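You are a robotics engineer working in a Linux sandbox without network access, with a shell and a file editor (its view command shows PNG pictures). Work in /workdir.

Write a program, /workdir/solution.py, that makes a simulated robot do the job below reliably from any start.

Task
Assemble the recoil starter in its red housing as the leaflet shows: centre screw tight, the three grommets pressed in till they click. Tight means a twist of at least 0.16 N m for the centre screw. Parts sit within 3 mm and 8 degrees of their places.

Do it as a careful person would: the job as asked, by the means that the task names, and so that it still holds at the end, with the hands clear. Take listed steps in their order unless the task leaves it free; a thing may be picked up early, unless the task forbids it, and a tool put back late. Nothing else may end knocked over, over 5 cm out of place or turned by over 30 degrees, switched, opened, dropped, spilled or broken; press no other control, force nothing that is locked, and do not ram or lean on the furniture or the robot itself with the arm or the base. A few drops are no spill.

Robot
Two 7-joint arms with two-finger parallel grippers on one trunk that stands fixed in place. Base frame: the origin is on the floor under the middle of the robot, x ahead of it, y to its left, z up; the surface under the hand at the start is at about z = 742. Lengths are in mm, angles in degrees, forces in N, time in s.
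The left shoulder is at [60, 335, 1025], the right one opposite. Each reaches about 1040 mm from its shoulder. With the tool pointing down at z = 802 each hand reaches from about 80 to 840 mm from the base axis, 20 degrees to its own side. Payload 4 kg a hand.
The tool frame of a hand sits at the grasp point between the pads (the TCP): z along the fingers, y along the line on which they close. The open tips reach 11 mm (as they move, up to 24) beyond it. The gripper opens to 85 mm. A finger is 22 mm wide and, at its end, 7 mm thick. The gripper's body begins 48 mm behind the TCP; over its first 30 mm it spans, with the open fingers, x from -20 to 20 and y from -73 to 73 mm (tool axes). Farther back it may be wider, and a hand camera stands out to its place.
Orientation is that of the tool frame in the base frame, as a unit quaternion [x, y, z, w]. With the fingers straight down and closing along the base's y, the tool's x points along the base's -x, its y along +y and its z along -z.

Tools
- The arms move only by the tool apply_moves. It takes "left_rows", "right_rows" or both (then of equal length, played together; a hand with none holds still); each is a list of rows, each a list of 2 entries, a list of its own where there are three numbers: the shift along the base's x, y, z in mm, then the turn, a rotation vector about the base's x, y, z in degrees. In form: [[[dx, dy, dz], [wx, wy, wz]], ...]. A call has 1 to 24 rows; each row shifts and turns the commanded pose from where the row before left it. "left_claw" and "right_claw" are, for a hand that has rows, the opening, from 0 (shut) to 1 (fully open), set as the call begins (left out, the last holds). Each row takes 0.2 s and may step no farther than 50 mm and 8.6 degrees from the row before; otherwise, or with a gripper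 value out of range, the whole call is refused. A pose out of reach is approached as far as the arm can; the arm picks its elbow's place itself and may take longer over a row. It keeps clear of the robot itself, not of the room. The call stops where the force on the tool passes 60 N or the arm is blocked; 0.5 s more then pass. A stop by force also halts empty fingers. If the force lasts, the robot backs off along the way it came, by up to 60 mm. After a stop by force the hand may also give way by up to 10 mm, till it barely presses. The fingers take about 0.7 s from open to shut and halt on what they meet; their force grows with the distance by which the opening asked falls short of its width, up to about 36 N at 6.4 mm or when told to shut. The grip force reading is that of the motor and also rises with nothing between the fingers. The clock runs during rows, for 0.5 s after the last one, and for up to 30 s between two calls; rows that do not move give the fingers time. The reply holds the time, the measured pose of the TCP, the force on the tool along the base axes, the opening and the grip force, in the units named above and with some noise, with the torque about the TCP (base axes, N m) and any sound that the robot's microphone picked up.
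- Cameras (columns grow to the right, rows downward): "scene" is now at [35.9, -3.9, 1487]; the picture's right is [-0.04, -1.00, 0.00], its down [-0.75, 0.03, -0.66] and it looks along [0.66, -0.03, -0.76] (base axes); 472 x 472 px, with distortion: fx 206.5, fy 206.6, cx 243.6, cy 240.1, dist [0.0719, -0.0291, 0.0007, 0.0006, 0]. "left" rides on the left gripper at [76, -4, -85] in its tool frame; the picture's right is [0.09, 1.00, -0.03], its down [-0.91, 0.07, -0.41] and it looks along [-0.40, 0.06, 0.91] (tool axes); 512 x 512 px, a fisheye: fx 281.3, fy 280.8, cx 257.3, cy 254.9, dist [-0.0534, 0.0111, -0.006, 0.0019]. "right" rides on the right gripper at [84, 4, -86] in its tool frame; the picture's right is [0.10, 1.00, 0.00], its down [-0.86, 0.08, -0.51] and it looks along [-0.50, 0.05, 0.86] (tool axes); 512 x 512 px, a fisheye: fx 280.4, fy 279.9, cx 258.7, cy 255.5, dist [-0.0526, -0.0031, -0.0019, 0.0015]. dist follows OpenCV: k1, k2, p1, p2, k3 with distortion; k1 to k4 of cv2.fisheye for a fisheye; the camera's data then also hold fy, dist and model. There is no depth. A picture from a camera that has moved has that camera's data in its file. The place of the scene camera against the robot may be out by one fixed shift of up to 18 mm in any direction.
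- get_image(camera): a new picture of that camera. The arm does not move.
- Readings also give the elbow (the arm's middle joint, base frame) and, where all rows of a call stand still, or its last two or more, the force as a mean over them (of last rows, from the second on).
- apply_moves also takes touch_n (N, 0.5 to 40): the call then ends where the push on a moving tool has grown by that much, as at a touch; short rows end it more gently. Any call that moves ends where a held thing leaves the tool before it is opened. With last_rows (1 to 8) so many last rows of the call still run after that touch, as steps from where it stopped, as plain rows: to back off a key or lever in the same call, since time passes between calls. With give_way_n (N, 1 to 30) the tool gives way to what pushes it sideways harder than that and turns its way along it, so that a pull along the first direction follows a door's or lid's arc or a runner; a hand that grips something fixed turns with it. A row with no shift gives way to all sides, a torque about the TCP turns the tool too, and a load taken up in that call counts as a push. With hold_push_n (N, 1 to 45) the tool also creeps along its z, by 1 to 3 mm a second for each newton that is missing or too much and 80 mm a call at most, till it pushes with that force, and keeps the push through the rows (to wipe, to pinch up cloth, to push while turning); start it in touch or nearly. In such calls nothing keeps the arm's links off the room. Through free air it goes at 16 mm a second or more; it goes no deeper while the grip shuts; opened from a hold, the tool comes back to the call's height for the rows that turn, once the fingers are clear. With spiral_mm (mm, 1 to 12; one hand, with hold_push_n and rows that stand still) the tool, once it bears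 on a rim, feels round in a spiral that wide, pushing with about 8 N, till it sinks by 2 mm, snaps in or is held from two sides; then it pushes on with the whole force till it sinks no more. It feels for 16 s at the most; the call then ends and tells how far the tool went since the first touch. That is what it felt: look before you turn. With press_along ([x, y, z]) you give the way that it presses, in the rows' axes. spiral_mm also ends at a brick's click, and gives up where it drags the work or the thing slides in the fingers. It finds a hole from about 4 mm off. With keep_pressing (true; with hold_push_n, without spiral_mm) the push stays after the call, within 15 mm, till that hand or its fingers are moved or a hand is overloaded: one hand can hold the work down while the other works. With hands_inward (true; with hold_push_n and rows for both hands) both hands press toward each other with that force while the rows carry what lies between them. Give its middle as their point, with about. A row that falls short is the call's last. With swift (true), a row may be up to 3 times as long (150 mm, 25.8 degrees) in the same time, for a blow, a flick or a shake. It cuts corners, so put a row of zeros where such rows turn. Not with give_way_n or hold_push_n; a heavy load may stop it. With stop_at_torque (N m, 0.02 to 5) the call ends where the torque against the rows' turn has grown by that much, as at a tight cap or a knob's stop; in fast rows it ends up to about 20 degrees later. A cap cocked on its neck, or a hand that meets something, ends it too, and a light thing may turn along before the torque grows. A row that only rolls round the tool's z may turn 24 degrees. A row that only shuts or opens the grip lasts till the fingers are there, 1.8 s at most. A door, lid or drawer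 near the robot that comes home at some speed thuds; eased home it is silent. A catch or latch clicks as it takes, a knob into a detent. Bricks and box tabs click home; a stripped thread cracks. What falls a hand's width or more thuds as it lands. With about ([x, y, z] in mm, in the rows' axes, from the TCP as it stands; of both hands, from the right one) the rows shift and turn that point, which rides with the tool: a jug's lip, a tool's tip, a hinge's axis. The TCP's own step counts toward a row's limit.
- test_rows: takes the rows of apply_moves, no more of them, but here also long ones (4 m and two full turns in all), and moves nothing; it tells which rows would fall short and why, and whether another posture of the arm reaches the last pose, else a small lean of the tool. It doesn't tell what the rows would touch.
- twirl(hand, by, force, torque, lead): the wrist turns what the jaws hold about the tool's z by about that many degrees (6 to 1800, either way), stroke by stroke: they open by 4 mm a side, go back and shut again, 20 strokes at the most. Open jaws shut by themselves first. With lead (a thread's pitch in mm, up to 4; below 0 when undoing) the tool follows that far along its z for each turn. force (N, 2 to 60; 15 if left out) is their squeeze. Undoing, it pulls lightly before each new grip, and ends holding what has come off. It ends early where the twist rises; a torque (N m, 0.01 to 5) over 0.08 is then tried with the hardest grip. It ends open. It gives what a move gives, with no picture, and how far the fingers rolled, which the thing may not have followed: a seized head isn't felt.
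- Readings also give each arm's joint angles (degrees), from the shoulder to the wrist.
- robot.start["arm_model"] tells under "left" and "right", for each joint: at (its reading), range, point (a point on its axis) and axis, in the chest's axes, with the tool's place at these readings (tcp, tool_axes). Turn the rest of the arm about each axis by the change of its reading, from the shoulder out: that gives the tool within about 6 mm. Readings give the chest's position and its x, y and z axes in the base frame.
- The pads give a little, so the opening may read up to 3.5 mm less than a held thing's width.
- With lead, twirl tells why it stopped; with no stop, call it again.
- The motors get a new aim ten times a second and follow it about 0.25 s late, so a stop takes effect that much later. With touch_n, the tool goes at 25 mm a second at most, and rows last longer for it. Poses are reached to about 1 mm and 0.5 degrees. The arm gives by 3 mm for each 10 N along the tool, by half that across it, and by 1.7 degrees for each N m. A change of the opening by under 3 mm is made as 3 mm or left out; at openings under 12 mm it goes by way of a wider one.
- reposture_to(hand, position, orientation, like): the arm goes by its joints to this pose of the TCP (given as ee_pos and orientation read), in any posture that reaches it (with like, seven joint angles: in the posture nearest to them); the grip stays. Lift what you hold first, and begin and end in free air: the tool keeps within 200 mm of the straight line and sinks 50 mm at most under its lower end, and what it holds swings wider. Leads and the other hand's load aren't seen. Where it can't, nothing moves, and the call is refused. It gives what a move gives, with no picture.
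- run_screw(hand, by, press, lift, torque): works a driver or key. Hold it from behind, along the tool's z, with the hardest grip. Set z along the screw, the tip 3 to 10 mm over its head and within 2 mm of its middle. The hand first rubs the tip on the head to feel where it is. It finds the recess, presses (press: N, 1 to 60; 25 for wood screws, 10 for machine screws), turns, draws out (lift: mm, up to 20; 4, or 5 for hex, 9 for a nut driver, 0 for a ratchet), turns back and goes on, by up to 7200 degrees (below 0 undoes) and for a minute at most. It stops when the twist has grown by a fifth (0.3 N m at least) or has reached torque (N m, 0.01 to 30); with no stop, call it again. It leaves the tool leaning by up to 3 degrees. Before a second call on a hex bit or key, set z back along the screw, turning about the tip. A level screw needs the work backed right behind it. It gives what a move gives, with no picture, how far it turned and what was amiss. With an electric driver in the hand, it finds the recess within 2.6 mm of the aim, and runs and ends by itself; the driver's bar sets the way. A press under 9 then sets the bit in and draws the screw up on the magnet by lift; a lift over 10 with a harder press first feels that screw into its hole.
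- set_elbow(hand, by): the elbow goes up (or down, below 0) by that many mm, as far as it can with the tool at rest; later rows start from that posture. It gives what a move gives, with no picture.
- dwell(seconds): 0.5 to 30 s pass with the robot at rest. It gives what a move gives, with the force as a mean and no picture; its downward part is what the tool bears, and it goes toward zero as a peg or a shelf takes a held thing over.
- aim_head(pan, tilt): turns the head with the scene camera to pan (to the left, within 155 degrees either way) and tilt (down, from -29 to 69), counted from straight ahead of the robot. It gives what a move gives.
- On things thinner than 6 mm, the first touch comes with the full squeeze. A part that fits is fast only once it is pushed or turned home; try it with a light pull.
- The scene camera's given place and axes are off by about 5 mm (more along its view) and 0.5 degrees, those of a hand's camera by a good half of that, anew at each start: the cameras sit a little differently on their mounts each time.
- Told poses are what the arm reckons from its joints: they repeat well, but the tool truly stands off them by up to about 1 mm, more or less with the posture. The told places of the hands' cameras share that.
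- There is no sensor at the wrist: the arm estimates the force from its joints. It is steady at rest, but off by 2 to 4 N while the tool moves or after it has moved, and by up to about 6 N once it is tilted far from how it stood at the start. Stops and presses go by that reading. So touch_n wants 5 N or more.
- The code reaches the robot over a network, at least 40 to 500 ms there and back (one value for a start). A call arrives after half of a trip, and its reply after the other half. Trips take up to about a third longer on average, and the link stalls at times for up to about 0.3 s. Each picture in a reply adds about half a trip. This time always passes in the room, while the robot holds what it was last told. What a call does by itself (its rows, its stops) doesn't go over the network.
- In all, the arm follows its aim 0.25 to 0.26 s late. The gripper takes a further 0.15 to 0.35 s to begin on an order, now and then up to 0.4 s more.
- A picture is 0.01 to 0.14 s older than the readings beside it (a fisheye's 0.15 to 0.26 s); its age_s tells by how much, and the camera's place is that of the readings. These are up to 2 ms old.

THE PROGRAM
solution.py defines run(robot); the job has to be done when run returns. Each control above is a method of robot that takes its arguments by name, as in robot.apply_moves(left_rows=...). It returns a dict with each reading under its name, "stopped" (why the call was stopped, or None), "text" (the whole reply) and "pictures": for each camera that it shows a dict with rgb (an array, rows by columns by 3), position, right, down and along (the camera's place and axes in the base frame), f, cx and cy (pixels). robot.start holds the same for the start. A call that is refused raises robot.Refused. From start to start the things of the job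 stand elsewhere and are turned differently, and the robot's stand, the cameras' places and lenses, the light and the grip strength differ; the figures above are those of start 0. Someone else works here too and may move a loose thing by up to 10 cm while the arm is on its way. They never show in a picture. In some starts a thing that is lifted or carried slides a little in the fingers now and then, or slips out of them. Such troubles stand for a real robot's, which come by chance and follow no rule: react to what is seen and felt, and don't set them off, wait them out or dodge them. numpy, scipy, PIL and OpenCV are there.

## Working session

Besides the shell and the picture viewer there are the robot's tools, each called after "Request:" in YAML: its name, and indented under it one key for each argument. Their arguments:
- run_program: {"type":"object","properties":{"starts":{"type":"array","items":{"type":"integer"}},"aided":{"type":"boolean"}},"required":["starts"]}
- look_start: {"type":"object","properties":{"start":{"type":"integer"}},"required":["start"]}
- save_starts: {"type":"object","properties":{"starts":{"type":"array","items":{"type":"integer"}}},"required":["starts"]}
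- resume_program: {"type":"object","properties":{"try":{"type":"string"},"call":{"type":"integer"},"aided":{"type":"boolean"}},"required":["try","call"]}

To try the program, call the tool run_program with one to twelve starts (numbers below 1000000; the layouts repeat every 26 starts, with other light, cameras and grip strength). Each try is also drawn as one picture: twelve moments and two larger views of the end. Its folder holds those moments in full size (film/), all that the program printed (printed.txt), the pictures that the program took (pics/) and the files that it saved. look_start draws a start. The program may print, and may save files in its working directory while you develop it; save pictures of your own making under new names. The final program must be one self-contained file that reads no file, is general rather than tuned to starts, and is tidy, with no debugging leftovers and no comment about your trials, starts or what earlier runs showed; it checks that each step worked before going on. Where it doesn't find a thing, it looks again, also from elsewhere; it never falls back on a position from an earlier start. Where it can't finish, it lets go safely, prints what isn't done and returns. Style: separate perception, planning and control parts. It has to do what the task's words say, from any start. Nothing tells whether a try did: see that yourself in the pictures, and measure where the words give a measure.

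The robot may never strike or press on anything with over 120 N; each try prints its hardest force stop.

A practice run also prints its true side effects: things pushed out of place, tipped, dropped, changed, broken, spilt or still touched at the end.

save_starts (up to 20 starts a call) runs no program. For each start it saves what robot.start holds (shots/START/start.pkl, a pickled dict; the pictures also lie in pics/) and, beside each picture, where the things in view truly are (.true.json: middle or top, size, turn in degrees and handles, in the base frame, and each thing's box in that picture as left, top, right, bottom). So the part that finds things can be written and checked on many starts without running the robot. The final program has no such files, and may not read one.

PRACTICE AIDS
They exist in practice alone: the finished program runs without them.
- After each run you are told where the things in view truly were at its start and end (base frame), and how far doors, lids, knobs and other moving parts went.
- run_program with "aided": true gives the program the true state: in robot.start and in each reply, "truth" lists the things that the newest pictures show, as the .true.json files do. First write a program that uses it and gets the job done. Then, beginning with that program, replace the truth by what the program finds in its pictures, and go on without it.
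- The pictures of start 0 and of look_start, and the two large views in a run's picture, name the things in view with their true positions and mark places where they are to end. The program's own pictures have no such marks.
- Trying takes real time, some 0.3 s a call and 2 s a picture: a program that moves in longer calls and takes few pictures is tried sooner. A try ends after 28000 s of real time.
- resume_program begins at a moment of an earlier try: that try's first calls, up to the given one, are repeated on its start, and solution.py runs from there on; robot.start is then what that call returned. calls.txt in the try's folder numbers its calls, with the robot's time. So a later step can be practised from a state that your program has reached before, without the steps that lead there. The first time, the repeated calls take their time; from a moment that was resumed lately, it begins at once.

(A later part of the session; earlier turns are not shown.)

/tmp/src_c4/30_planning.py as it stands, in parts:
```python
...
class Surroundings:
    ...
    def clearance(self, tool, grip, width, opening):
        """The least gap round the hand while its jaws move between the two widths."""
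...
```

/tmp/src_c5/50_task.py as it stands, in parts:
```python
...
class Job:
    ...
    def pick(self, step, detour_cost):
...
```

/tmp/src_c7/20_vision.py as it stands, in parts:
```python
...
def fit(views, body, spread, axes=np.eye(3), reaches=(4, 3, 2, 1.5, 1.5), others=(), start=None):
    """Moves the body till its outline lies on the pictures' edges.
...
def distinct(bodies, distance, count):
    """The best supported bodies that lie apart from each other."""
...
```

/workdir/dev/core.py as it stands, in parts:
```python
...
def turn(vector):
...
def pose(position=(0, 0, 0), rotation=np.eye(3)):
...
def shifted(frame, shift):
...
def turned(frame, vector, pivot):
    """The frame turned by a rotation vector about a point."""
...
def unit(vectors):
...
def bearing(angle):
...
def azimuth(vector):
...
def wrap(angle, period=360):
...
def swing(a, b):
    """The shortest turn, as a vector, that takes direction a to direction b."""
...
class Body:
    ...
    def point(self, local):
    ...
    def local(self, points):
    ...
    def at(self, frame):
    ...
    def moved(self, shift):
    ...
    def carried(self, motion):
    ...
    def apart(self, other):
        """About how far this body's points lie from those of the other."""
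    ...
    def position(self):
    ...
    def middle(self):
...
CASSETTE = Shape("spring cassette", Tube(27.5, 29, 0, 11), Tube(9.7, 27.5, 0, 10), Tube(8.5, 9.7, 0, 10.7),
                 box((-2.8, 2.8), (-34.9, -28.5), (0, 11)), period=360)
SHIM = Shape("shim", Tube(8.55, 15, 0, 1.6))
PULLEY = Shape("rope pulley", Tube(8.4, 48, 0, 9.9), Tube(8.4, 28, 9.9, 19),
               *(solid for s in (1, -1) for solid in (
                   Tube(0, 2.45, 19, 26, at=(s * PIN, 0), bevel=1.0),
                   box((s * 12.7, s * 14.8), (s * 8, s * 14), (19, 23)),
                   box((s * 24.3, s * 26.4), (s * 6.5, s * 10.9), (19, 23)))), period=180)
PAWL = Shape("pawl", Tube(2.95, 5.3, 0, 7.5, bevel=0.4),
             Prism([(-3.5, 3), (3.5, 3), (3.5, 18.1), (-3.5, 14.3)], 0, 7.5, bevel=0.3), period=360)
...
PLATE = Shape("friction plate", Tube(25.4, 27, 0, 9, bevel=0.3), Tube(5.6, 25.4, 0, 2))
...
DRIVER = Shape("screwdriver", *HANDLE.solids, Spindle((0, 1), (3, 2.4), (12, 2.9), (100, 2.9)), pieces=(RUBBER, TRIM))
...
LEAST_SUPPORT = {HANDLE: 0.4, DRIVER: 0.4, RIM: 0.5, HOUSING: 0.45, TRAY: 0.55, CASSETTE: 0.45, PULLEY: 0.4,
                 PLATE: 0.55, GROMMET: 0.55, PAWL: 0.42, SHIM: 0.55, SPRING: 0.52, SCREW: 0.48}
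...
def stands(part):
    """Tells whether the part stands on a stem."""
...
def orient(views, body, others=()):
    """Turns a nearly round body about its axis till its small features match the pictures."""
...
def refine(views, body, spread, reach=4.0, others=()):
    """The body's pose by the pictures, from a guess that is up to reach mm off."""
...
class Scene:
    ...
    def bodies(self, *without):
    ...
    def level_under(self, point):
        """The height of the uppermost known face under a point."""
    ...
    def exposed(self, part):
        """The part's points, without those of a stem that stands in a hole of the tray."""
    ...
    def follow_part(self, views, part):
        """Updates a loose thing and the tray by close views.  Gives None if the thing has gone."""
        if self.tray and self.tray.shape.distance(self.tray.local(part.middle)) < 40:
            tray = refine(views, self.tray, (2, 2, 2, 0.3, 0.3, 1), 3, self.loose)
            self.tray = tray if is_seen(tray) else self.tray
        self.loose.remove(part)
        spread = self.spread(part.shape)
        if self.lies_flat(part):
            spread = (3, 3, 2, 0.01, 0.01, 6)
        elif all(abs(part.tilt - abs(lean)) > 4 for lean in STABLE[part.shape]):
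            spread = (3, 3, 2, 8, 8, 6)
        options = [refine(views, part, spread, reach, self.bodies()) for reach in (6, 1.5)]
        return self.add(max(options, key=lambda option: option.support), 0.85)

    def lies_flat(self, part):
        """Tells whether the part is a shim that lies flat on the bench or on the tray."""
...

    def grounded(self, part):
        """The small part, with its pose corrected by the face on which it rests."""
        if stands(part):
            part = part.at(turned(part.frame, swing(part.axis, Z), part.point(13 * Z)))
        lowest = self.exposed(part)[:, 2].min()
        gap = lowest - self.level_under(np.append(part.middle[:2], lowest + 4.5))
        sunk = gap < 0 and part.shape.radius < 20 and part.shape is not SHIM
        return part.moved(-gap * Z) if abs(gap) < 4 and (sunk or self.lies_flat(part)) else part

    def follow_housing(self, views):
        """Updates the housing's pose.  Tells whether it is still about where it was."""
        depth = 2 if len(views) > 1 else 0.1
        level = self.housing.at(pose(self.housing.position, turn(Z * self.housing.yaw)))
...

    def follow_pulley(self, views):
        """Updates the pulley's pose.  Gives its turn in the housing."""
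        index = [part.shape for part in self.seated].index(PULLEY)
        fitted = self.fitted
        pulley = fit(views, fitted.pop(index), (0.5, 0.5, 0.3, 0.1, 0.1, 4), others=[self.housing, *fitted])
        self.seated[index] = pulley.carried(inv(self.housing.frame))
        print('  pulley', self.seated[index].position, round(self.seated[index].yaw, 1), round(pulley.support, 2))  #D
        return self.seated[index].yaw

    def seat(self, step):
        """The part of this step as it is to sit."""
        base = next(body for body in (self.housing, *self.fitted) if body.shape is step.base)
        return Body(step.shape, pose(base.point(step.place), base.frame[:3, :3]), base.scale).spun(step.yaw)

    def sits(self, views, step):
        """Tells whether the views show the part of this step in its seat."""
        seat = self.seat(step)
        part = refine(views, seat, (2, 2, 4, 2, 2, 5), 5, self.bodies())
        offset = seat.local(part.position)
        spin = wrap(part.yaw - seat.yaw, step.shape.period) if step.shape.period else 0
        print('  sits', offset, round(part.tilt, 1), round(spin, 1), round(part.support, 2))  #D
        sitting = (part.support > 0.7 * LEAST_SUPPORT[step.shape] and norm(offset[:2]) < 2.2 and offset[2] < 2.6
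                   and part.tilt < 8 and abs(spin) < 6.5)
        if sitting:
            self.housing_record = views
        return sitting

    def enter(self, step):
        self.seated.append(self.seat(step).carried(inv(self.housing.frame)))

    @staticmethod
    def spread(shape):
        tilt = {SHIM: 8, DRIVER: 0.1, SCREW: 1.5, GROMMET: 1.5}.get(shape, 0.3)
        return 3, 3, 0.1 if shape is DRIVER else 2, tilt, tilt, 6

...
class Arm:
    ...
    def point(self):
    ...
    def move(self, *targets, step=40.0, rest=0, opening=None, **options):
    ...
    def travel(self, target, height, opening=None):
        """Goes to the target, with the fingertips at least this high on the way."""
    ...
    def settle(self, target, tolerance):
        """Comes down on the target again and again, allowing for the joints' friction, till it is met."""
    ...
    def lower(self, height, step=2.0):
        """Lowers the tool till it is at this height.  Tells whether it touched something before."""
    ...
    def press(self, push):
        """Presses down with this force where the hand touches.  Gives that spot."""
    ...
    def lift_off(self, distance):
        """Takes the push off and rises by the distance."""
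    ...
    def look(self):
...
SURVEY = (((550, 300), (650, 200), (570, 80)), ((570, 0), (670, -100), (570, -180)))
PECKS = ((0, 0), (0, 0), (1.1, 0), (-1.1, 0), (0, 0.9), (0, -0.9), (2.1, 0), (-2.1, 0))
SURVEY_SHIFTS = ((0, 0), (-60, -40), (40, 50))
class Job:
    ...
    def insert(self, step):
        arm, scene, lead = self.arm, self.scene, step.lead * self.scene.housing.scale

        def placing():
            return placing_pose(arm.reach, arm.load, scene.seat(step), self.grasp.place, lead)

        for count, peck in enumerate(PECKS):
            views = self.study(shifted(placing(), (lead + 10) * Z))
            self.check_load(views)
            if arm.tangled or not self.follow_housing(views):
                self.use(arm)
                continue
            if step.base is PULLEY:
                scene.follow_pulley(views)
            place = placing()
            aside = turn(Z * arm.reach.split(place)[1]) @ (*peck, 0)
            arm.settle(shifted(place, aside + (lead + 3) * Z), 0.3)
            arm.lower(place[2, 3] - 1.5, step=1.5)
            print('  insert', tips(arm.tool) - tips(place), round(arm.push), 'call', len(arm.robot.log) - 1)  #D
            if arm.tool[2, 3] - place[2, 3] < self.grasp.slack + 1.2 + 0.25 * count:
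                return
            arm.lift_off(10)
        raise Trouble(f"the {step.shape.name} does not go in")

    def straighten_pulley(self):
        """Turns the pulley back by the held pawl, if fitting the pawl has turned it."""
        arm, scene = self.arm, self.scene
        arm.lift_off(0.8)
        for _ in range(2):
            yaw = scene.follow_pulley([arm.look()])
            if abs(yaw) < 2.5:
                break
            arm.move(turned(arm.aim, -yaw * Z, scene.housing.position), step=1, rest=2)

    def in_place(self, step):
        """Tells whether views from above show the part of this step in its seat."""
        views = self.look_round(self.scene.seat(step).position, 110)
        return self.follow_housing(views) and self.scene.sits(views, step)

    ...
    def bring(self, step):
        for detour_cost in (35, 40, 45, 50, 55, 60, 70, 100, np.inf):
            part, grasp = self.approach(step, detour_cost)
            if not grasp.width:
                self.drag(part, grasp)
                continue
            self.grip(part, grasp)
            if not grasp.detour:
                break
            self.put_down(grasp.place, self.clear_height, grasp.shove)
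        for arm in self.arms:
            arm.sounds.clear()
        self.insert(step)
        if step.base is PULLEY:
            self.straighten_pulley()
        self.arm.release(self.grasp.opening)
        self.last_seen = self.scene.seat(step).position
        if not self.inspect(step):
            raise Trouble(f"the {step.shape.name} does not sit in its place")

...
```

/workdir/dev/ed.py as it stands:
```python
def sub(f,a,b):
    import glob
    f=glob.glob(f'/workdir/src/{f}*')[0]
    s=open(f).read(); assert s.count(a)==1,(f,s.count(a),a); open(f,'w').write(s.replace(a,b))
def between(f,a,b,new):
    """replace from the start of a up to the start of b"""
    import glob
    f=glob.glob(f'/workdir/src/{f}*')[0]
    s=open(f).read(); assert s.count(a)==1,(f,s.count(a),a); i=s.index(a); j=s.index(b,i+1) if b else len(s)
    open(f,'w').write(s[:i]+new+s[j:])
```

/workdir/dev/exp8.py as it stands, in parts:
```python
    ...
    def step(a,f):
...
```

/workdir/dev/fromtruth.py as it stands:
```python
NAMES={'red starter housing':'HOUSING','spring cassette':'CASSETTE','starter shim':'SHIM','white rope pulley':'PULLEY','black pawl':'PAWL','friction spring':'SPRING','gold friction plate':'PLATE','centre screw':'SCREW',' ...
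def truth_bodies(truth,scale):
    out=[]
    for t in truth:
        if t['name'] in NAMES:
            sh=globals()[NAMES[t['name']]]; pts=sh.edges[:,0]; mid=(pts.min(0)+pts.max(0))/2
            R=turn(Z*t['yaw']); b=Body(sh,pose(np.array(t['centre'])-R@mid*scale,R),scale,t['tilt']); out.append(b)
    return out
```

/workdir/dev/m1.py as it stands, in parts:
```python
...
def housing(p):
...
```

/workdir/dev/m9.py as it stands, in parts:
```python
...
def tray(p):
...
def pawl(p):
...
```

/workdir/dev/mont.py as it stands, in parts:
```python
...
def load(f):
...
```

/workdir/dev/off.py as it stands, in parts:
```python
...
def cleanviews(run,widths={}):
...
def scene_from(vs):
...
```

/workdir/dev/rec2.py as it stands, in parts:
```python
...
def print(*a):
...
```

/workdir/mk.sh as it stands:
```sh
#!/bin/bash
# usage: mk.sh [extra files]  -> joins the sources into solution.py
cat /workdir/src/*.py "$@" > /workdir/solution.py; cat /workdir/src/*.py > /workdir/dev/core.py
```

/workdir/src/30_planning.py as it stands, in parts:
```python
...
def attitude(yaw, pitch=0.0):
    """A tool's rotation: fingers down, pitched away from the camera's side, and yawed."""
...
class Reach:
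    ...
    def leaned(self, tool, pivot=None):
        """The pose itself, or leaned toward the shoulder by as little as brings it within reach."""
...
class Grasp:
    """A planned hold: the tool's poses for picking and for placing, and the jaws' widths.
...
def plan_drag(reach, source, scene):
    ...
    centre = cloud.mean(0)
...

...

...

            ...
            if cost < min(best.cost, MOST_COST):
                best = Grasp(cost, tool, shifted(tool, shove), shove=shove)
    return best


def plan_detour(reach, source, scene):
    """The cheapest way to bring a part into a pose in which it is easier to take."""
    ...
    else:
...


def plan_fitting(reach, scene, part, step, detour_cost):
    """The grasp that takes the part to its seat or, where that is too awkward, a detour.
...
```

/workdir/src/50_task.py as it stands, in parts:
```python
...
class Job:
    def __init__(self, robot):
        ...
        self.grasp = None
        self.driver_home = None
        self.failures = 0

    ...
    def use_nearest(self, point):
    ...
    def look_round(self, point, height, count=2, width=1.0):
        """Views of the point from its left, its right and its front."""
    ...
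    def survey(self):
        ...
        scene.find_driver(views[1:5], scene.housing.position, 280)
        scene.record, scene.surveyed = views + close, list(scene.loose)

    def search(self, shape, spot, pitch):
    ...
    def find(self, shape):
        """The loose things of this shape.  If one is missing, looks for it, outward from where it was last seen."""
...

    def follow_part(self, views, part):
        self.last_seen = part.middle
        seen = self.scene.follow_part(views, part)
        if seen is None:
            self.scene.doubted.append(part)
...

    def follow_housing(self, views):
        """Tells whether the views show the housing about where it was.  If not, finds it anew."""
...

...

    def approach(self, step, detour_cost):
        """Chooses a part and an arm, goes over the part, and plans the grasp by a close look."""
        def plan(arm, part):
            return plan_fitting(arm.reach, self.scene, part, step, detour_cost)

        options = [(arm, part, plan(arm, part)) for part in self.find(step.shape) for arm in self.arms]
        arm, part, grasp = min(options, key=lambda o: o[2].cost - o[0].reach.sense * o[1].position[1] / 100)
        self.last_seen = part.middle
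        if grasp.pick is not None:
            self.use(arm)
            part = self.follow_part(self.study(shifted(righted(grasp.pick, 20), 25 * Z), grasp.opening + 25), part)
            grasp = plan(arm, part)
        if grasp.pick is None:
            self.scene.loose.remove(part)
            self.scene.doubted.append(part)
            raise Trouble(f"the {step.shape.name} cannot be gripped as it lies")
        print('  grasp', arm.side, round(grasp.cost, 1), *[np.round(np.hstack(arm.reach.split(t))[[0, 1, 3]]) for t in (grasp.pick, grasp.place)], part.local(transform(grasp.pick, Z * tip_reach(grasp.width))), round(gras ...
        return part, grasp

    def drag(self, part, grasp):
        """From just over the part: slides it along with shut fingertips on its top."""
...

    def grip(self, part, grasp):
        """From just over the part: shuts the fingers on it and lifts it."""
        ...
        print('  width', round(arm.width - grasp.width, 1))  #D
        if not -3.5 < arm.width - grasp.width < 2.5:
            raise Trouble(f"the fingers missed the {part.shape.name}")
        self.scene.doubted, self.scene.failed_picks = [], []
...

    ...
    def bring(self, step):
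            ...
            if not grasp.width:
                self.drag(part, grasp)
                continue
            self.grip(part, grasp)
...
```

```bash
cd /workdir; sed -n 225,376p src/10_geometry.py
```

```text
        return rows[:, 1], rows[:, 2]


@lru_cache(maxsize=256)
def seen_outline(shape, eye):
    return shape.outline(np.array(eye))


@dataclass(frozen=True, eq=False)
class Body:
    """A shape at a pose and scale; support tells how well the pictures bear it out."""
    shape: Shape
    frame: np.ndarray
    scale: float = 1.0
    support: float = 0.0

    def point(self, local):
        return transform(self.frame, np.asarray(local, float) * self.scale)

    def local(self, points):
        return (points - self.frame[:3, 3]) @ self.frame[:3, :3] / self.scale

    def at(self, frame):
        return replace(self, frame=frame)

    def moved(self, shift):
        return self.at(shifted(self.frame, shift))

    def spun(self, angle):
        return self.at(self.frame @ pose(rotation=turn(Z * angle)))

    def carried(self, motion):
        return self.at(motion @ self.frame)

    def outline(self, eye):
        return seen_outline(self.shape, tuple(np.round(self.local(eye))))

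    def apart(self, other):
        """About how far this body's points lie from those of the other."""
        spin = wrap(azimuth((inv(other.frame) @ self.frame)[:3, 0]), self.shape.period) if self.shape.period else 0
        angle = np.hypot(spin, angle_between(self.axis, other.axis))
        return np.hypot(norm(self.middle - other.middle), np.radians(angle) * self.shape.radius / 2)

    @property
    def position(self):
        return self.frame[:3, 3]

    @property
    def axis(self):
        return self.frame[:3, 2]

    @property
    def middle(self):
        return self.point(Z * self.shape.height / 2)

    @property
    def yaw(self):
        return azimuth(self.frame[:3, 0])

    @property
    def tilt(self):
        return angle_between(self.axis, Z)

    @property
    def cloud(self):
        return self.point(self.shape.edges[:, 0])


# The parts at their nominal size.  The whole kit shares one scale, which is measured.
EARS = [62 * bearing(angle) for angle in (90, 210, 330)]
PIN = 19.6
LIP = Shape("housing", Tube(51.9, 55, 26, 28))
LUGS = Shape("housing", *(Tube(4.4, 7.75, 20, 28, at=ear) for ear in EARS), period=120)
RIM = Shape("housing", Tube(51.9, 55, 0, 28), *LUGS.solids, period=120, pieces=(LIP,))
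HOUSING = Shape("housing", *RIM.solids, Tube(0, 51.9, 0, 4), Tube(29.6, 32.8, 4, 8, gap=3.6),
                Tube(3.2, 8, 4, 44, bevel=0.8), Tube(3.2, 5.1, 44, 46, bevel=0.5), period=360, pieces=(LIP,))
CASSETTE = Shape("spring cassette", Tube(27.5, 29, 0, 11), Tube(9.7, 27.5, 0, 10), Tube(8.5, 9.7, 0, 10.7),
                 box((-2.8, 2.8), (-34.9, -28.5), (0, 11)), period=360)
SHIM = Shape("shim", Tube(8.55, 15, 0, 1.6))
PULLEY = Shape("rope pulley", Tube(8.4, 48, 0, 9.9), Tube(8.4, 28, 9.9, 19),
               *(solid for s in (1, -1) for solid in (
                   Tube(0, 2.45, 19, 26, at=(s * PIN, 0), bevel=1.0),
                   box((s * 12.7, s * 14.8), (s * 8, s * 14), (19, 23)),
                   box((s * 24.3, s * 26.4), (s * 6.5, s * 10.9), (19, 23)))), period=180)
PAWL = Shape("pawl", Tube(2.95, 5.3, 0, 7.5, bevel=0.4),
             Prism([(-3.5, 3), (3.5, 3), (3.5, 18.1), (-3.5, 14.3)], 0, 7.5, bevel=0.3), period=360)
SPRING = Shape("friction spring", Tube(9.2, 10.7, 0, 8, bevel=0.4))
PLATE = Shape("friction plate", Tube(25.4, 27, 0, 9, bevel=0.3), Tube(5.6, 25.4, 0, 2))
SCREW = Shape("centre screw", Tube(0, 2.9, 0, 11.2, bevel=0.6), Tube(0, 8.5, 11.2, 12.1),
              Tube(2.9, 5, 12.1, 16, bevel=1.0))
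GROMMET = Shape("grommet", Tube(2.1, 3.75, 0, 8, bevel=0.6), Tube(2.1, 6.5, 8, 16, bevel=0.8))
RUBBER = Shape("rubber", Spindle((125, 12.6), (133, 14), (143, 15.6), (153, 16.1), (185, 16.1)))
TRIM = Shape("trim", Spindle((100, 8), (101.5, 11), (105, 13), (111, 13.2), (118, 12.4), (125, 12.2)),
             Spindle((185, 16.5), (191, 16.3), (196, 13.5), (200, 7)))
HANDLE = Shape("screwdriver", *RUBBER.solids, *TRIM.solids, pieces=(RUBBER, TRIM))
DRIVER = Shape("screwdriver", *HANDLE.solids, Spindle((0, 1), (3, 2.4), (12, 2.9), (100, 2.9)), pieces=(RUBBER, TRIM))
TRAY = Shape("tray", box((-59, 59), (-109, 109), (0, 10)), box((-53, 53), (-80.5, -58.5), (10, 19)),
             box((24, 46), (69, 91), (10, 26)), box((-49, -10), (2.4, 8.2), (10, 18)), period=360)
ROPE_EYE = Shape("rope eye", box((55, 63), (-7, 7), (12, 28)))

# In the tray's frame: the bench from its front edge to the foot of the leaflet.
WORK_AREA = box((-600, 185), (-210, 178), (-20, 100))

CORNERS = np.array(list(product((1, -1), repeat=3)))
WRIST_BOXES = ([(80, 0, -100), (0, 0, -110), (0, 0, -200)], [(24, 24, 24), (40, 40, 32), (50, 50, 60)])
HAND_BALLS = np.array([(0, 0, 5, 20), (0, 0, -35, 42), (0, 0, -80, 48), (0, 0, -130, 48), (0, 0, -190, 52),
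                       (0, 0, -250, 56), (0, 0, -310, 64), (80, 0, -100, 36)], float)


def tip_reach(width):
    """How far the fingertips reach beyond the TCP at this opening."""
    return np.sqrt(57.15 ** 2 - (width / 2 - 5.9) ** 2) - 32.9


def hand_boxes(width):
    """Centres and half sizes, in the tool frame, of boxes that hold the hand's +y half."""
    inner, tip = width / 2, tip_reach(width)
    spans = np.array([[(-11, 11), (inner, inner + 7.5), (tip - 37.5, tip)],
                      [(-8, 8), (inner + 6, inner + 13.5), (tip - 40, tip - 9)],
                      [(-20, 20), (inner + 1, inner + 33), (tip - 70, tip - 37)],
                      [(-24, 24), (-1, 64), (-80, -46)]])
    return spans.mean(2), (spans[..., 1] - spans[..., 0]) / 2


@lru_cache(maxsize=None)
def hand_shape(width):
    centres, halves = hand_boxes(width)
    return Shape("hand", *(box(*zip(centre * (1, side, 1) - half, centre * (1, side, 1) + half))
                           for centre, half in zip(centres, halves + 0.5) for side in (1, -1)))


class Pads:
    """The edges of the finger pads that a hand's own camera sees, in the tool frame."""
    height, pieces = 0.0, ()

    def __init__(self, width):
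        inner, tip = width / 2, tip_reach(width)
        lines = [((-11, inner, tip - 32), (-11, inner, tip - 5), 14),
                 ((-7, inner, tip), (7, inner, tip), 10),
                 ((11, inner + 1, tip - 3.3), (11, inner + 6, tip - 3.3), 6),
                 ((11, inner + 1.5, tip - 35), (11, inner + 1.5, tip - 5), 14),
                 ((11, inner + 6.5, tip - 35), (11, inner + 6.5, tip - 5), 14),
                 ((11, inner + 2.5, tip - 37.5), (11, inner + 5.5, tip - 37.5), 6)]
        points = np.concatenate([np.linspace(a, b, n) for a, b, n in lines])
        tangents = np.concatenate([np.tile(unit(np.subtract(b, a)), (n, 1)) for a, b, n in lines])
        self.points = np.concatenate([points, points * (1, -1, 1)])
        self.tangents = np.concatenate([tangents, tangents])

    def outline(self, eye):
        return self.points, self.tangents
```

```bash
cd /workdir; cp -r src /tmp/src_c8; cat > /tmp/e1.py <<'EOF'
from ed import *
# --- pulley
between('50','    def straighten_pulley(self):','    def in_place','''    def straighten_pulley(self, step):
        """Turns the pulley back by the held pawl, if fitting the pawl has turned it."""
        arm, scene = self.arm, self.scene
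        arm.lift_off(0.8)
        for _ in range(4):
            lag = scene.lag(arm.held, step)
            print('  lag', round(lag, 1))  #D
            if abs(lag) < 2.5:
                break
            arm.move(turned(arm.aim, -np.clip(lag, -10, 10) * Z, scene.housing.position), step=1, rest=2)
        scene.turn_pulley(scene.lag(arm.held, step))

''')
sub('50','self.straighten_pulley()','self.straighten_pulley(step)')
sub('50','PECKS = ((0, 0), (0, 0), (1.1, 0), (-1.1, 0), (0, 0.9), (0, -0.9), (2.1, 0), (-2.1, 0))',
'''PECKS = ((0, 0), (0, 0), (1.1, 0), (-1.1, 0), (0, 0.9), (0, -0.9), *product((0.7, -0.7), repeat=2), (2.1, 0), (-2.1, 0))''')
sub('50','''            if arm.tool[2, 3] - place[2, 3] < self.grasp.slack + 1.2 + 0.25 * count:
''','''            if arm.tool[2, 3] - place[2, 3] < min(slack + 1.2 + 0.25 * count, max(slack + 1.5, 3.2)):
''')
sub('50','''        arm, scene, lead = self.arm, self.scene, step.lead * self.scene.housing.scale
''','''        arm, scene, lead, slack = self.arm, self.scene, step.lead * self.scene.housing.scale, self.grasp.slack
''')
between('25','    def follow_pulley(self, views):','    def seat(self, step)','''    def follow_pulley(self, views):
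        """Updates the pulley's pose."""
        index = [part.shape for part in self.seated].index(PULLEY)
        others = [*self.fitted, self.housing]
        known = others.pop(index)
        pulley = max((fit(views, start, (0.5, 0.5, 0.3, 0.1, 0.1, 4), others=others)
                      for start in distinct([known, orient(views, known, others)], 2, 2)),
                     key=lambda body: body.support - 0.001 * body.apart(known)).carried(inv(self.housing.frame))
        self.turn_pulley(pulley.yaw)
        self.seated[index] = pulley
        print('  pulley', pulley.position, round(pulley.yaw, 1), round(pulley.support, 2))  #D

    def turn_pulley(self, yaw):
        """Enters the pulley, with the pawls on it, as turned to this yaw in the housing."""
        change = pose(rotation=turn(Z * (yaw - next(part.yaw for part in self.seated if part.shape is PULLEY))))
        self.seated = [part.carried(change) if part.shape in (PULLEY, PAWL) else part for part in self.seated]

    def lag(self, pawl, step):
        """The pulley's yaw in the housing, by where the pawl of this step sits on its pin."""
        return wrap(azimuth(self.housing.local(pawl.position)) - step.yaw)

''')
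between('25','    def sits(self, views, step):','    def enter','''    def sits(self, views, step):
        """Tells whether the views show the part of this step in its seat."""
        def swung(angle):
            return seat.at(turned(seat.frame, angle * Z, self.housing.position))

        seat = self.seat(step)
        part = max((refine(views, swung(angle), (2, 2, 4, 2, 2, 5), 5, self.bodies())
                    for angle in ((0, 12, -12) if step.base is PULLEY else (0,))), key=lambda body: body.support)
        if step.base is PULLEY and abs(self.lag(part, step)) < 15:
            seat = swung(self.lag(part, step) - self.lag(seat, step))
        offset = seat.local(part.position)
        spin = wrap(part.yaw - seat.yaw, step.shape.period) if step.shape.period else 0
        print('  sits', offset, round(part.tilt, 1), round(spin, 1), round(part.support, 2), round(self.lag(part, step), 1) if step.base is PULLEY else '')  #D
        sitting = (part.support > 0.7 * LEAST_SUPPORT[step.shape] and norm(offset[:2]) < 2.2 and offset[2] < 2.6
                   and part.tilt < 8 and abs(spin) < 6.5)
        if sitting:
            self.housing_record = views
        return sitting

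''')
EOF
./py /tmp/e1.py; grep -n "def distinct" -A14 src/20_vision.py; grep -n "^def fit" -A45 src/20_vision.py
```

```text
260:def distinct(bodies, distance, count):
261-    """The best supported bodies that lie apart from each other."""
262-    kept = []
263-    for body in sorted(bodies, key=lambda b: -b.support):
264-        if len(kept) < count and all(body.apart(other) > distance for other in kept):
265-            kept.append(body)
266-    return kept
267-
268-
269-def search(view, guesses, centre, radius, grain, known=(), heading=None):
270-    """Slides each guess over the disc round the centre, in steps of grain mm, and lists its best places."""
271-    reach, found = 26, []
272-    overhead = Overhead(view, (view.eye[2] - centre[2]) / grain, known, heading)
273-    count = int(np.ceil(radius / ((reach - 2) * grain)))
274-    steps = (np.arange(count) - (count - 1) / 2) * 2 * (reach - 2) * grain
211:def fit(views, body, spread, axes=np.eye(3), reaches=(4, 3, 2, 1.5, 1.5), others=(), start=None):
212-    """Moves the body till its outline lies on the pictures' edges.
213-
214-    spread tells how far the body may be off: along and about the three axes, and in
215-    percent of its scale.  A zero holds that freedom fixed.
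216-    """
217-    spread = np.append(spread, np.zeros(7 - len(spread)))
218-    basis = np.eye(7)
219-    basis[:3, :3] = basis[3:6, 3:6] = axes
220-    basis = (basis * spread)[:, spread > 0]
221-    prior, body = body, start or body
222-    for reach in reaches:
223-        middle, slopes, offsets, weights = body.middle, [], [], []
224-        for view in views:
225-            points, pixels, normals = view.outline(body, others)
226-            if len(points) < 8:
227-                continue
228-            pull = np.stack([((view.project(points + 0.1 * e) - pixels) * normals).sum(1) * 10
229-                             for e in (X, Y, Z)], 1)
230-            lever = points - middle
231-            slopes.append(np.column_stack([pull, np.radians(np.cross(lever, pull)), (lever * pull).sum(1) / 100]))
232-            offset, weight = view.nearest_edges(pixels, normals, reach)
233-            offsets.append(offset)
234-            weights.append(weight)
235-        if not slopes:
236-            return replace(body, support=0.0)
237-        slopes, offsets, weights = np.concatenate(slopes) @ basis, np.concatenate(offsets), np.concatenate(weights)
238-        drift = np.linalg.pinv(basis) @ np.r_[middle - prior.middle, turn_vector(body.frame @ inv(prior.frame)),
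239-                                              100 * np.log(body.scale / prior.scale)]
240-        step = np.zeros(len(drift))
241-        for _ in range(5):
242-            trust = weights / (1 + ((offsets - slopes @ step) / (0.3 * reach)) ** 2)
243-            step = np.linalg.solve(slopes.T * trust @ slopes + np.eye(len(step)), slopes.T @ (trust * offsets) - drift)
244-        step = basis @ step
245-        growth, rotation = np.exp(step[6] / 100), turn(step[3:6])
246-        position = middle + step[:3] + growth * rotation @ (body.position - middle)
247-        body = Body(body.shape, pose(position, rotation @ body.frame[:3, :3]), body.scale * growth)
248-    return replace(body, support=support(views, body, others))
249-
250-
251-def slide(view, body, reach, others=()):
252-    """Slides the body, at its height, to the best match within reach pixels."""
253-    scores = view.match(body, reach, others)
254-    row, column = np.unravel_index(scores.argmax(), scores.shape)
255-    middle = body.middle
256-    target = view.on_plane(view.project(middle) + (column - reach, row - reach), middle[2])
```

```bash
cd /workdir; cat > /tmp/e2.py <<'EOF'
from ed import *
sub('50','''PECKS = ((0, 0), (0, 0), (1.1, 0), (-1.1, 0), (0, 0.9), (0, -0.9), *product((0.7, -0.7), repeat=2), (2.1, 0), (-2.1, 0))''',
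'''PECKS = ((0, 0), (0, 0), (1, 0), (-1, 0), (0, 0.9), (0, -0.9), *product((0.8, -0.8), repeat=2), (2, 0), (-2, 0))''')
# --- following
sub('50','''        seen = self.scene.follow_part(views, part)
''','''        strictness = (0.65 if part.shape is DRIVER else 0.85) - 0.06 * min(self.failures, 4)
        seen = self.scene.follow_part(views, part, strictness)
''')
sub('25','def follow_part(self, views, part):','def follow_part(self, views, part, strictness):')
sub('25','key=lambda option: option.support), 0.85)','key=lambda option: option.support), strictness)')
sub('50','''        if not -3.5 < arm.width - grasp.width < 2.5:
''','''        if abs(arm.width - grasp.width + 0.5) > (4.5 if part.shape is DRIVER and grasp.width > 20 else 3):
''')
# --- grounding
between('25','    def grounded(self, part):','    def follow_housing','''    def grounded(self, part):
        """The part, with its pose corrected by the face on which it rests."""
        if stands(part):
            part = part.at(turned(part.frame, swing(part.axis, Z), part.point(13 * Z)))
        lowest = self.exposed(part)[:, 2].min()
        if part.shape in (CASSETTE, PULLEY, PLATE):
            return part.moved(Z * max(0, self.floor - lowest))
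        gap = lowest - self.level_under(np.append(part.middle[:2], lowest + 4.5))
        sunk = gap < 0 and part.shape not in (SHIM, DRIVER)
        return part.moved(-gap * Z) if abs(gap) < 4 and (sunk or self.lies_flat(part)) else part

''')
# --- making room
sub('30','best = Grasp(cost, tool, shifted(tool, shove), shove=shove)','best = Grasp(cost, tool, push=8, shove=shove)')
sub('30','''def plan_detour(reach, source, scene):''','''def plan_room(reach, scene, part, home):
    """The drag on the housing's rim that draws it away from a part close beside it, but not far from home; or None."""
    def gap(shove, others):
        return clearance(others, housing.cloud + shove).min()

    def merit(shove):
        return min(gap(shove, [part]), 28) + 3 * min(gap(shove, [scene.tray, *scene.loose]), 15) - max(0, shove[0]) / 2

    housing, away = scene.housing, azimuth(scene.housing.position - part.middle)
    shoves = [length * bearing(away + angle) for length, angle in product((0, 16, 24, 32), range(-60, 61, 15))]
    shove = max((shove for shove in shoves if not shove.any() or norm(housing.position + shove - home) < 45), key=merit)
    if not shove.any() or gap(0, [part]) > 18 or norm(housing.local(part.middle)[:2]) < 55:
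        return None
    rim = housing.point(28 * Z) + 53.5 * housing.scale * unit(shove)
    tool = min((pose(rim + 24 * Z, attitude(azimuth(shove) + yaw)) for yaw in (90, 270)), key=reach.effort)
    return Grasp(0, reach.leaned(tool), push=14, shove=shove)


def plan_detour(reach, source, scene):''')
between('50','    def approach(self, step, detour_cost):','        if grasp.pick is not None:','''    def approach(self, step, detour_cost):
        """Chooses a part and an arm, goes over the part, and plans the grasp by a close look."""
        def plan(arm, part):
            return plan_fitting(arm.reach, self.scene, part, step, detour_cost)

        def choose(parts):
            options = [(arm, part, plan(arm, part)) for part in parts for arm in self.arms]
            return min(options, key=lambda o: o[2].cost - o[0].reach.sense * o[1].position[1] / 100)

        arm, part, grasp = choose(self.find(step.shape))
        if (grasp.pick is None or self.failures > 2) and self.make_room(part):
            arm, part, grasp = choose([part])
        self.last_seen = part.middle
''')
between('50','    def drag(self, part, grasp):','    def grip(self','''    def drag(self, grasp, height):
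        """Slides a thing along with shut fingertips on its top.  They come there at this height."""
        arm = self.arm
        arm.travel(shifted(grasp.pick, 15 * Z), height, 0)
        arm.settle(shifted(grasp.pick, 6 * Z), 0.6)
        if arm.lower(grasp.pick[2, 3] - 9):
            arm.press(grasp.push)
            arm.move(arm.reach.leaned(shifted(arm.aim, grasp.shove)), step=3, rest=1)
        arm.lift_off(20)

    def make_room(self, part):
        """Draws the housing away, if the part lies close beside it.  Tells whether it did."""
        scene = self.scene
        grasp = plan_room(self.use_nearest(scene.housing.position).reach, scene, part, self.housing_home)
        if grasp:
            print('  make room', grasp.shove)  #D
            self.drag(grasp, self.clear_height)
            scene.housing = scene.housing.moved(grasp.shove)
            self.follow_housing(self.look_round(scene.housing.position, 130))
        return grasp is not None

''')
sub('50','''                self.drag(part, grasp)
''','''                self.scene.loose.remove(part)
                self.drag(grasp, self.scene.floor + 45)
                self.last_seen = part.middle + grasp.shove
''')
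sub('50','''        self.driver_home = None
''','''        self.housing_home = self.driver_home = None
''')
sub('50','''        scene.record, scene.surveyed = views + close, list(scene.loose)
''','''        scene.record, scene.surveyed, self.housing_home = views + close, list(scene.loose), scene.housing.position
''')
EOF
./py /tmp/e2.py; grep -n "\.place" src/50_task.py src/30_planning.py | head -20; cat dev/inj.py dev/plan2.py; cat dev/rec.py dev/plan.py; cat dev/off.py
```

```text
src/50_task.py:165:        print('  grasp', arm.side, round(grasp.cost, 1), *[np.round(np.hstack(arm.reach.split(t))[[0, 1, 3]]) for t in (grasp.pick, grasp.place)], part.local(transform(grasp.pick, Z * tip_reach(grasp.width))), round(grasp.opening - grasp.width), grasp.detour)  #D
src/50_task.py:235:            return placing_pose(arm.reach, arm.load, scene.seat(step), self.grasp.place, lead)
src/50_task.py:298:            self.put_down(grasp.place, self.clear_height, grasp.shove)

class Inj(Job):
    """whole job, with things let go of on purpose"""
    def tr(s,name):
        t=next((x[0] for x in ([t for t in r.get('truth',[]) if name in t['name']] for n,_,r in s.robot.log[::-1][:8]) if x),None)
        return t and (*np.round(t['centre']).astype(int).tolist(),t['yaw'],t['tilt'])
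    def find_driver(s):
        d=super().find_driver(); print('  #',len(s.robot.log),'driver',d.middle.round(),round(azimuth(-d.axis)),round(d.tilt),round(float(d.support),2),'true',s.tr('driver')); return d
    def approach(s,step,dc):
        part,g=super().approach(step,dc)
        if step.shape in s.dropped:
            kind='DRAG' if not g.width else 'TOPPLE' if g.shove is not None else 'ASIDE' if g.detour else 'DIRECT'
            print('  #',len(s.robot.log),kind,part.middle.round(),'tilt',round(part.tilt),'true',s.tr(step.shape.name),'cost',round(g.cost),'lean',*[round(angle_between(-Z,t[:3,2])) for t in (g.pick,g.place)])
        return part,g
    def insert(s,step):
        if step.shape not in s.todo: return super().insert(step)
        s.todo.remove(step.shape); s.dropped.append(step.shape); arm,sc,rng=s.arm,s.scene,s.rng
        if step.shape is SCREW and s.dropped.count(SCREW)==1 and TOPPLE:
            spot=max((sc.tray.point((rng.uniform(-35,25),rng.uniform(-30,70),10)) for _ in range(5)),key=lambda p:clearance([b for b in sc.bodies() if b is not sc.tray],p+12*Z)+3*clearance([sc.tray],p+12*Z))
            t=turned(arm.aim,17*arm.aim[:3,1],tips(arm.aim)); t=shifted(t,spot+1.5*Z-(t@arm.load.frame)[:3,3])
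            arm.travel(t,s.clear_height); s.last_seen=arm.held.middle; arm.release(45); arm.rise(40)
        else:
            a,b=raised(arm.aim,s.clear_height),raised(s.grasp.place,s.clear_height); m=second_viewpoint(arm.reach,b)
            way=arm.reach.path(a,m,8)+arm.reach.path(m,b,5); f=rng.uniform(0.15,1); print('  # drop',step.shape.name,round(f,2))
            arm.travel(way[int(f*len(way))],s.clear_height)
            s.last_seen=arm.held.middle; arm.release(arm.width+12)
        s.failures=-1; raise Dropped('let go on purpose')
    def set_tip(s,peck):
        if DRIVER not in s.todo: return super().set_tip(peck)
        s.todo.remove(DRIVER); arm,sc=s.arm,s.scene
        head=sc.housing.point(75*Z); first,_=driving_sweep(arm.reach,arm.load,head)
        way=arm.reach.path(raised(arm.aim,s.clear_height),driving_pose(arm.load,head,first-70),10); f=s.rng.uniform(0,1)
        arm.rise(70,rest=1) if DRIVER in s.todo else arm.travel(way[int(len(way)*f)],s.clear_height); print('  # drop at',round(f,2))
        s.last_seen=arm.held.middle; arm.load=None; arm.wait(8,60); arm.rise(40)
        s.failures=-1; raise Dropped('let go on purpose')
_p=print
def print(*a):
    if str(a[0]).startswith('Trying to'):
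        if 'purpose' in a[0]: return
        a=('  # !',a[0].split(': ')[1][4:54])
    _p(*a)
def run(robot):
    j=Inj(robot); j.robot=robot; j.todo=list(TODO); j.dropped=[]; j.rng=np.random.default_rng(int(robot.start['left_ee_pos'][0]*10)+SEED); j.run()
SEED=0; TOPPLE=1; TODO=[CASSETTE]*2+[PULLEY]*2+[PLATE]*2+[SCREW,DRIVER,DRIVER]

class Rec(Job):
    """drop-and-recover harness"""
    def truth(s,shape,near):
        ts=next((x for x in ([t for t in r.get('truth',[]) if shape.name in t['name'] and norm(t['centre']-near)<45] for n,_,r in s.robot.log[::-1][:6] if n=='get_image') if x),None)
        return ts and min(ts,key=lambda t:norm(t['centre']-near))
    def approach(s,step,dc):
        part,g=super().approach(step,dc); c=(part.cloud.min(0)+part.cloud.max(0))/2; t=s.truth(step.shape,c)
        kind='DRAG' if not g.width else 'TOPPLE' if g.shove is not None else 'ASIDE' if g.detour else 'DIRECT'
        print('  #',len(s.robot.log),kind,*s.scene.tray.local(c).round().astype(int),'tilt',round(part.tilt),'true',t and round(t['tilt']),'err',t and (c-t['centre']).round().astype(int),'s',round(float(part.support),2),'cost',round(g.cost),'w',round(g.width),'lean',round(angle_between(-Z,g.pick[:3,2])))
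        return part,g
    def insert(s,step): raise StopIteration
    def find(s,shape):
        keep=s.scene.seated; n=max(i for i,k in enumerate(STACK+MOUNTS) if k.shape is shape)
        class L(list):
            def __len__(q): return n if __import__('sys')._getframe(1).f_code.co_name=='find' else list.__len__(q)
        s.scene.seated=L(keep)
        try: return super().find(shape)
        finally: s.scene.seated=keep
    def get(s,step):
        try: s.bring(step)
        except StopIteration: pass
    def cycle(s,step,first):
        arm=s.arm; rng=s.rng
        if not s.failures and not first:
            spot=s.scene.tray.point((rng.uniform(-35,25),rng.uniform(-30,70),rng.uniform(50,80)))
            R=turn(rng.uniform(-1,1,3)*(30,30,0))@attitude(rng.uniform(-40,40)+20*arm.reach.sense)
            arm.travel(pose(spot,R)@pose(-24*Z),s.clear_height)
            s.last_seen=arm.held.middle; arm.load=None
            arm.move(shifted(arm.aim,20*bearing(rng.uniform(0,360))+10*Z),step=6,rest=3,opening=arm.width+14)
        s.get(step)
    def go(s,robot,plan):
        import copy
        s.robot=robot; s.rng=np.random.default_rng(int(robot.start['left_ee_pos'][0]*10)+SEED); s.survey(); sc=s.scene
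        for step,n in plan:
            extra=sc.parts(step.shape)[1:]
            sc.loose=[replace(b,shape=copy.copy(b.shape)) if b in extra else b for b in sc.loose]
            sc.seated=[]
            if step.base is PULLEY: sc.enter(STACK[2])
            for k in range(n+1):
                ok=s.attempt(step.shape.name,s.cycle,step,k==0); print('  # ->',step.shape.name[-5:],ok)
                if not ok: break
            else:
                b=s.arm.held; s.arm.travel(pose(sc.tray.point((-380+40*len(sc.loose)%120,100,45)),attitude(0)),s.clear_height); s.arm.release(50); s.arm.rise(60)
_p=print
def print(*a):
    if str(a[0]).startswith('Trying to'): a=('  # !',a[0].split(': ')[1][4:44])
    _p(*a)
def run(robot): Rec(robot).go(robot,PLAN)
SEED=0
PLAN=[(STACK[3],6),(STACK[7],3),(STACK[1],2)]
import pickle,sys,time,cv2,numpy as np
sys.path.insert(0,'/workdir/dev')
from core import *
np.set_printoptions(precision=2,suppress=True,linewidth=200)
def toolof(r,side): return pose(r[side+'_ee_pos'],Rotation.from_quat(r[side+'_orientation']).as_matrix())
def mkview(p,last,side,corr=np.eye(4)):
    if 'rgb' not in p: p['rgb']=cv2.imdecode(p['png'],1)
    axes=np.array([p['right'],p['down'],p['along']],float).T
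    told=pose(p['position'],Rotation.from_matrix(axes).as_matrix()); tool=toolof(last,side)
    v=View(p,tool@corr@inv(tool)@told,tool,last[side+'_width']); v.side=side
    return v
def pkview(f,corr=np.eye(4)):
    d=pickle.load(open(f,'rb')); side,p=list(d['pictures'].items())[0]
    if isinstance(corr,dict): corr=corr[side]
    v=mkview(p,d['last'],side,corr); v.truth=d.get('truth'); return v
COL=[(0,255,0),(255,0,255),(0,255,255),(255,255,0),(0,128,255),(255,128,0)]
def draw(v,bodies,sc=2,others=(),crop=None,label=None,size=None):
    """crop: (centre point, half px)"""
    im=v.rgb; o=np.zeros(2)
    if crop is not None:
        c=np.round(v.project(np.asarray(crop[0],float))).astype(int); h=crop[1]
        big=np.pad(im,((600,600),(600,600),(0,0))); c=np.clip(c,-100,600)
        im=big[c[1]-h+600:c[1]+h+600,c[0]-h+600:c[0]+h+600]; o=c-h
        if size: sc=size/(2*h)
    im=cv2.resize(im,None,fx=sc,fy=sc,interpolation=cv2.INTER_CUBIC)
    for i,b in enumerate(bodies):
        _,px,n=v.outline(b,[x for x in others if x is not b])
        for p in px:
            q=((p-o+.5)*sc-.5); cv2.circle(im,(int(round(q[0])),int(round(q[1]))),1 if sc>1.9 else 0,COL[i%6],-1)
    im=np.ascontiguousarray(im[::-1,::-1])
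    if label: cv2.putText(im,label,(4,14),0,.45,(0,0,0),3); cv2.putText(im,label,(4,14),0,.45,(255,255,0),1)
    return im
def save(name,ims,cols):
    ims=list(ims); cols=min(cols,len(ims))
    while len(ims)%cols: ims.append(ims[0]*0)
    cv2.imwrite(name,np.vstack([np.hstack(ims[i:i+cols]) for i in range(0,len(ims),cols)])[:,:,::-1])
exec(open('/workdir/dev/fromtruth.py').read())
def runviews(run,calib=True):
    log=pickle.load(open(f'/workdir/runs/{run}/log.pkl','rb')); last=log[0][2]; raw=[]
    for i,(n,kw,r) in enumerate(log):
        if 'left_ee_pos' in r: last=r
        if n=='get_image' and kw['camera']!='scene': raw.append((i,r['pictures'][kw['camera']],last,kw['camera'],r.get('truth')))
    corr={}
    for s in ('left','right'):
        vs=[mkview(*x[1:4]) for x in raw if x[3]==s][:3]
        corr[s]=inv(pad_error(vs)) if vs and calib else np.eye(4)
    V={}
    for i,p,l,s,t in raw:
        V[i]=mkview(p,l,s,corr[s]); V[i].truth=t; V[i].last=l
    return V,log
def plane(v,body,origin,u,w,half,res):
    g=np.arange(-half,half+1e-6,res); A,Bb=np.meshgrid(g,-g)
    P=body.point(np.array(origin)+A[...,None]*np.array(u)+Bb[...,None]*np.array(w))
    im=cv2.remap(v.rgb,v.project(P).astype(np.float32),None,cv2.INTER_CUBIC)
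    for a in np.arange(-(half//5)*5,half+.1,5):
        for b in np.arange(-(half//5)*5,half+.1,5): cv2.circle(im,(int(round((a+half)/res)),int(round((b+half)/res))),1+(a==0==b),(0,255,255),-1)
    return im
def survey_scene(run):
    import core,re
    V,log=runviews(run); txt=open(f'/workdir/runs/{run}/dbg.txt').read()
    marks=[(m[0],int(m[1])) for m in re.findall(r'== (.*) (\d+)',txt)]
    k0=max([k for n,k in marks if 'find the' in n],default=0); vs=[V[i] for i in V if i>k0][:9]
    p=getattr(core,'print',print); core.print=lambda *a:None
    sc=Scene(); sc.find_housing(vs[:6]); sc.find_tray(vs[3:6])
    for s in (PULLEY,CASSETTE,PLATE): sc.find_laid_out(vs[:3],s,sc.housing.position+180*Y,330)
    for s in (*[GROMMET]*3,PAWL,PAWL,SHIM,SPRING,SCREW): sc.find_laid_out(vs[6:],s,sc.tray.position,130)
    sc.record,sc.surveyed=vs,list(sc.loose); core.print=p
    return sc,V,log,marks
def cleanviews(run,widths={}):
    import json,glob
    st=pickle.load(open(f'/workdir/shots/{run.split("start")[1]}/start.pkl','rb')); V={}; M={}
    cam=lambda p:pose(p['position'],Rotation.from_matrix(np.array([p['right'],p['down'],p['along']],float).T).as_matrix())
    for s in('left','right'):
        M=inv(toolof(st,s))@cam(st['pictures'][s]); vs=[]
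        for f in sorted(glob.glob(f'/workdir/runs/{run}/pics/*_{s}.json'),key=lambda f:int(f.split('/')[-1].split('_')[0]))[1:]:
            i=int(f.split('/')[-1].split('_')[0]); p=json.load(open(f)); p['rgb']=cv2.imread(f[:-4]+'png')[:,:,::-1].copy()
            v=View(p,cam(p),cam(p)@inv(M),widths.get(i,(55,70,85)[min(len(vs),2)])); v.side=s; vs.append(v); V[i]=v
        c=inv(pad_error(vs[:3]))
        for v in vs: v.camera=v.tool@c@inv(v.tool)@v.camera
    return dict(sorted(V.items())),st
def scene_from(vs):
    import core
    p=getattr(core,'print',print); core.print=lambda *a:None
    sc=Scene(); sc.find_housing(vs[:6]); sc.find_tray(vs[3:6])
    for s in (PULLEY,CASSETTE,PLATE): sc.find_laid_out(vs[:3],s,sc.housing.position+180*Y,330)
    for s in (*[GROMMET]*3,PAWL,PAWL,SHIM,SPRING,SCREW): sc.find_laid_out(vs[6:9],s,sc.tray.position,130)
    sc.record,sc.surveyed=vs[:9],list(sc.loose); core.print=p
    return sc
```

```bash
cd /workdir; ./mk.sh dev/util.py dev/dbg.py; ls runs | tail -5; cat > /tmp/t1.py <<'EOF'
from off import *
import json,glob
for n in (13,14,15,16):
    run=[r for r in __import__('os').listdir('/workdir/runs') if r.startswith('047') and r.endswith(f'start{n}')][0]
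    V,st=cleanviews(run); vs=list(V.values())[:9]; sc=scene_from(vs)
    T=json.load(open(glob.glob(f'/workdir/shots/{n}/pics/*scene.true.json')[0]))
    T=T['things'] if isinstance(T,dict) else T
    print(n,'floor',round(sc.floor,2),'scale',round(sc.housing.scale,3),sc.housing.position[:2], 'tray z',round(sc.tray.position[2],2))
    for t in T:
        if any(k in t['name'] for k in('housing','plate','pulley','cassette','tray')): print('   ',t['name'],t.get('centre'),t.get('size'), round(t['centre'][2]-t['size'][2]/2,1))
    print('   ',[(b.shape.name[-5:],b.position.round(1).tolist()) for b in sc.loose[:3]])
EOF
./py /tmp/t1.py
```

```text
046_start59
047_start13
047_start14
047_start15
047_start16
13 floor 741.26 scale 0.937 [589.67  22.89] tray z 741.66
    red starter housing [595.0, 26.0, 762.0] [116.0, 117.0, 43.0] 740.5
    spring cassette [497.0, 269.0, 746.0] [54.0, 60.0, 10.0] 741.0
    white rope pulley [607.0, 136.0, 753.0] [90.0, 90.0, 24.0] 741.0
    gold friction plate [464.0, 109.0, 745.0] [51.0, 51.0, 8.0] 741.0
    scrap tray [677.0, 393.0, 755.0] [102.0, 126.0, 28.0] 741.0
    [('ulley', [607.6, 136.6, 741.9]), ('sette', [500.2, 270.6, 741.8]), ('plate', [464.4, 109.5, 741.4])]
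14 floor 734.98 scale 1.019 [631.28   6.5 ] tray z 735.34
    red starter housing [638.0, 8.0, 759.0] [126.0, 128.0, 47.0] 735.5
    spring cassette [501.0, 140.0, 741.0] [59.0, 65.0, 11.0] 735.5
    white rope pulley [694.0, 193.0, 749.0] [98.0, 98.0, 27.0] 735.5
    gold friction plate [580.0, 233.0, 740.0] [55.0, 55.0, 9.0] 735.5
    scrap tray [670.0, 389.0, 750.0] [113.0, 139.0, 28.0] 736.0
    [('ulley', [694.7, 193.0, 735.4]), ('sette', [504.9, 141.2, 735.2]), ('plate', [580.4, 233.3, 735.1])]
15 floor 741.65 scale 0.964 [606.07  74.13] tray z 742.33
    red starter housing [613.0, 74.0, 765.0] [119.0, 121.0, 44.0] 743.0
    spring cassette [458.0, 114.0, 748.0] [56.0, 62.0, 11.0] 742.5
    white rope pulley [617.0, 203.0, 755.0] [93.0, 93.0, 25.0] 742.5
    gold friction plate [468.0, 302.0, 747.0] [52.0, 52.0, 9.0] 742.5
    scrap tray [628.0, 439.0, 758.0] [107.0, 121.0, 31.0] 742.5
    [('ulley', [616.5, 202.8, 741.9]), ('sette', [460.7, 115.2, 741.8]), ('plate', [467.8, 302.3, 741.8])]
16 floor 745.54 scale 0.961 [559.91  95.79] tray z 747.75
    red starter housing [567.0, 96.0, 768.0] [118.0, 120.0, 44.0] 746.0
    spring cassette [493.0, 189.0, 751.0] [56.0, 62.0, 11.0] 745.5
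    white rope pulley [622.0, 251.0, 758.0] [92.0, 92.0, 25.0] 745.5
    gold friction plate [458.0, 327.0, 750.0] [52.0, 52.0, 9.0] 745.5
    [('ulley', [622.2, 250.1, 745.7]), ('sette', [495.8, 190.1, 745.9]), ('plate', [459.1, 326.7, 746.2])]
```

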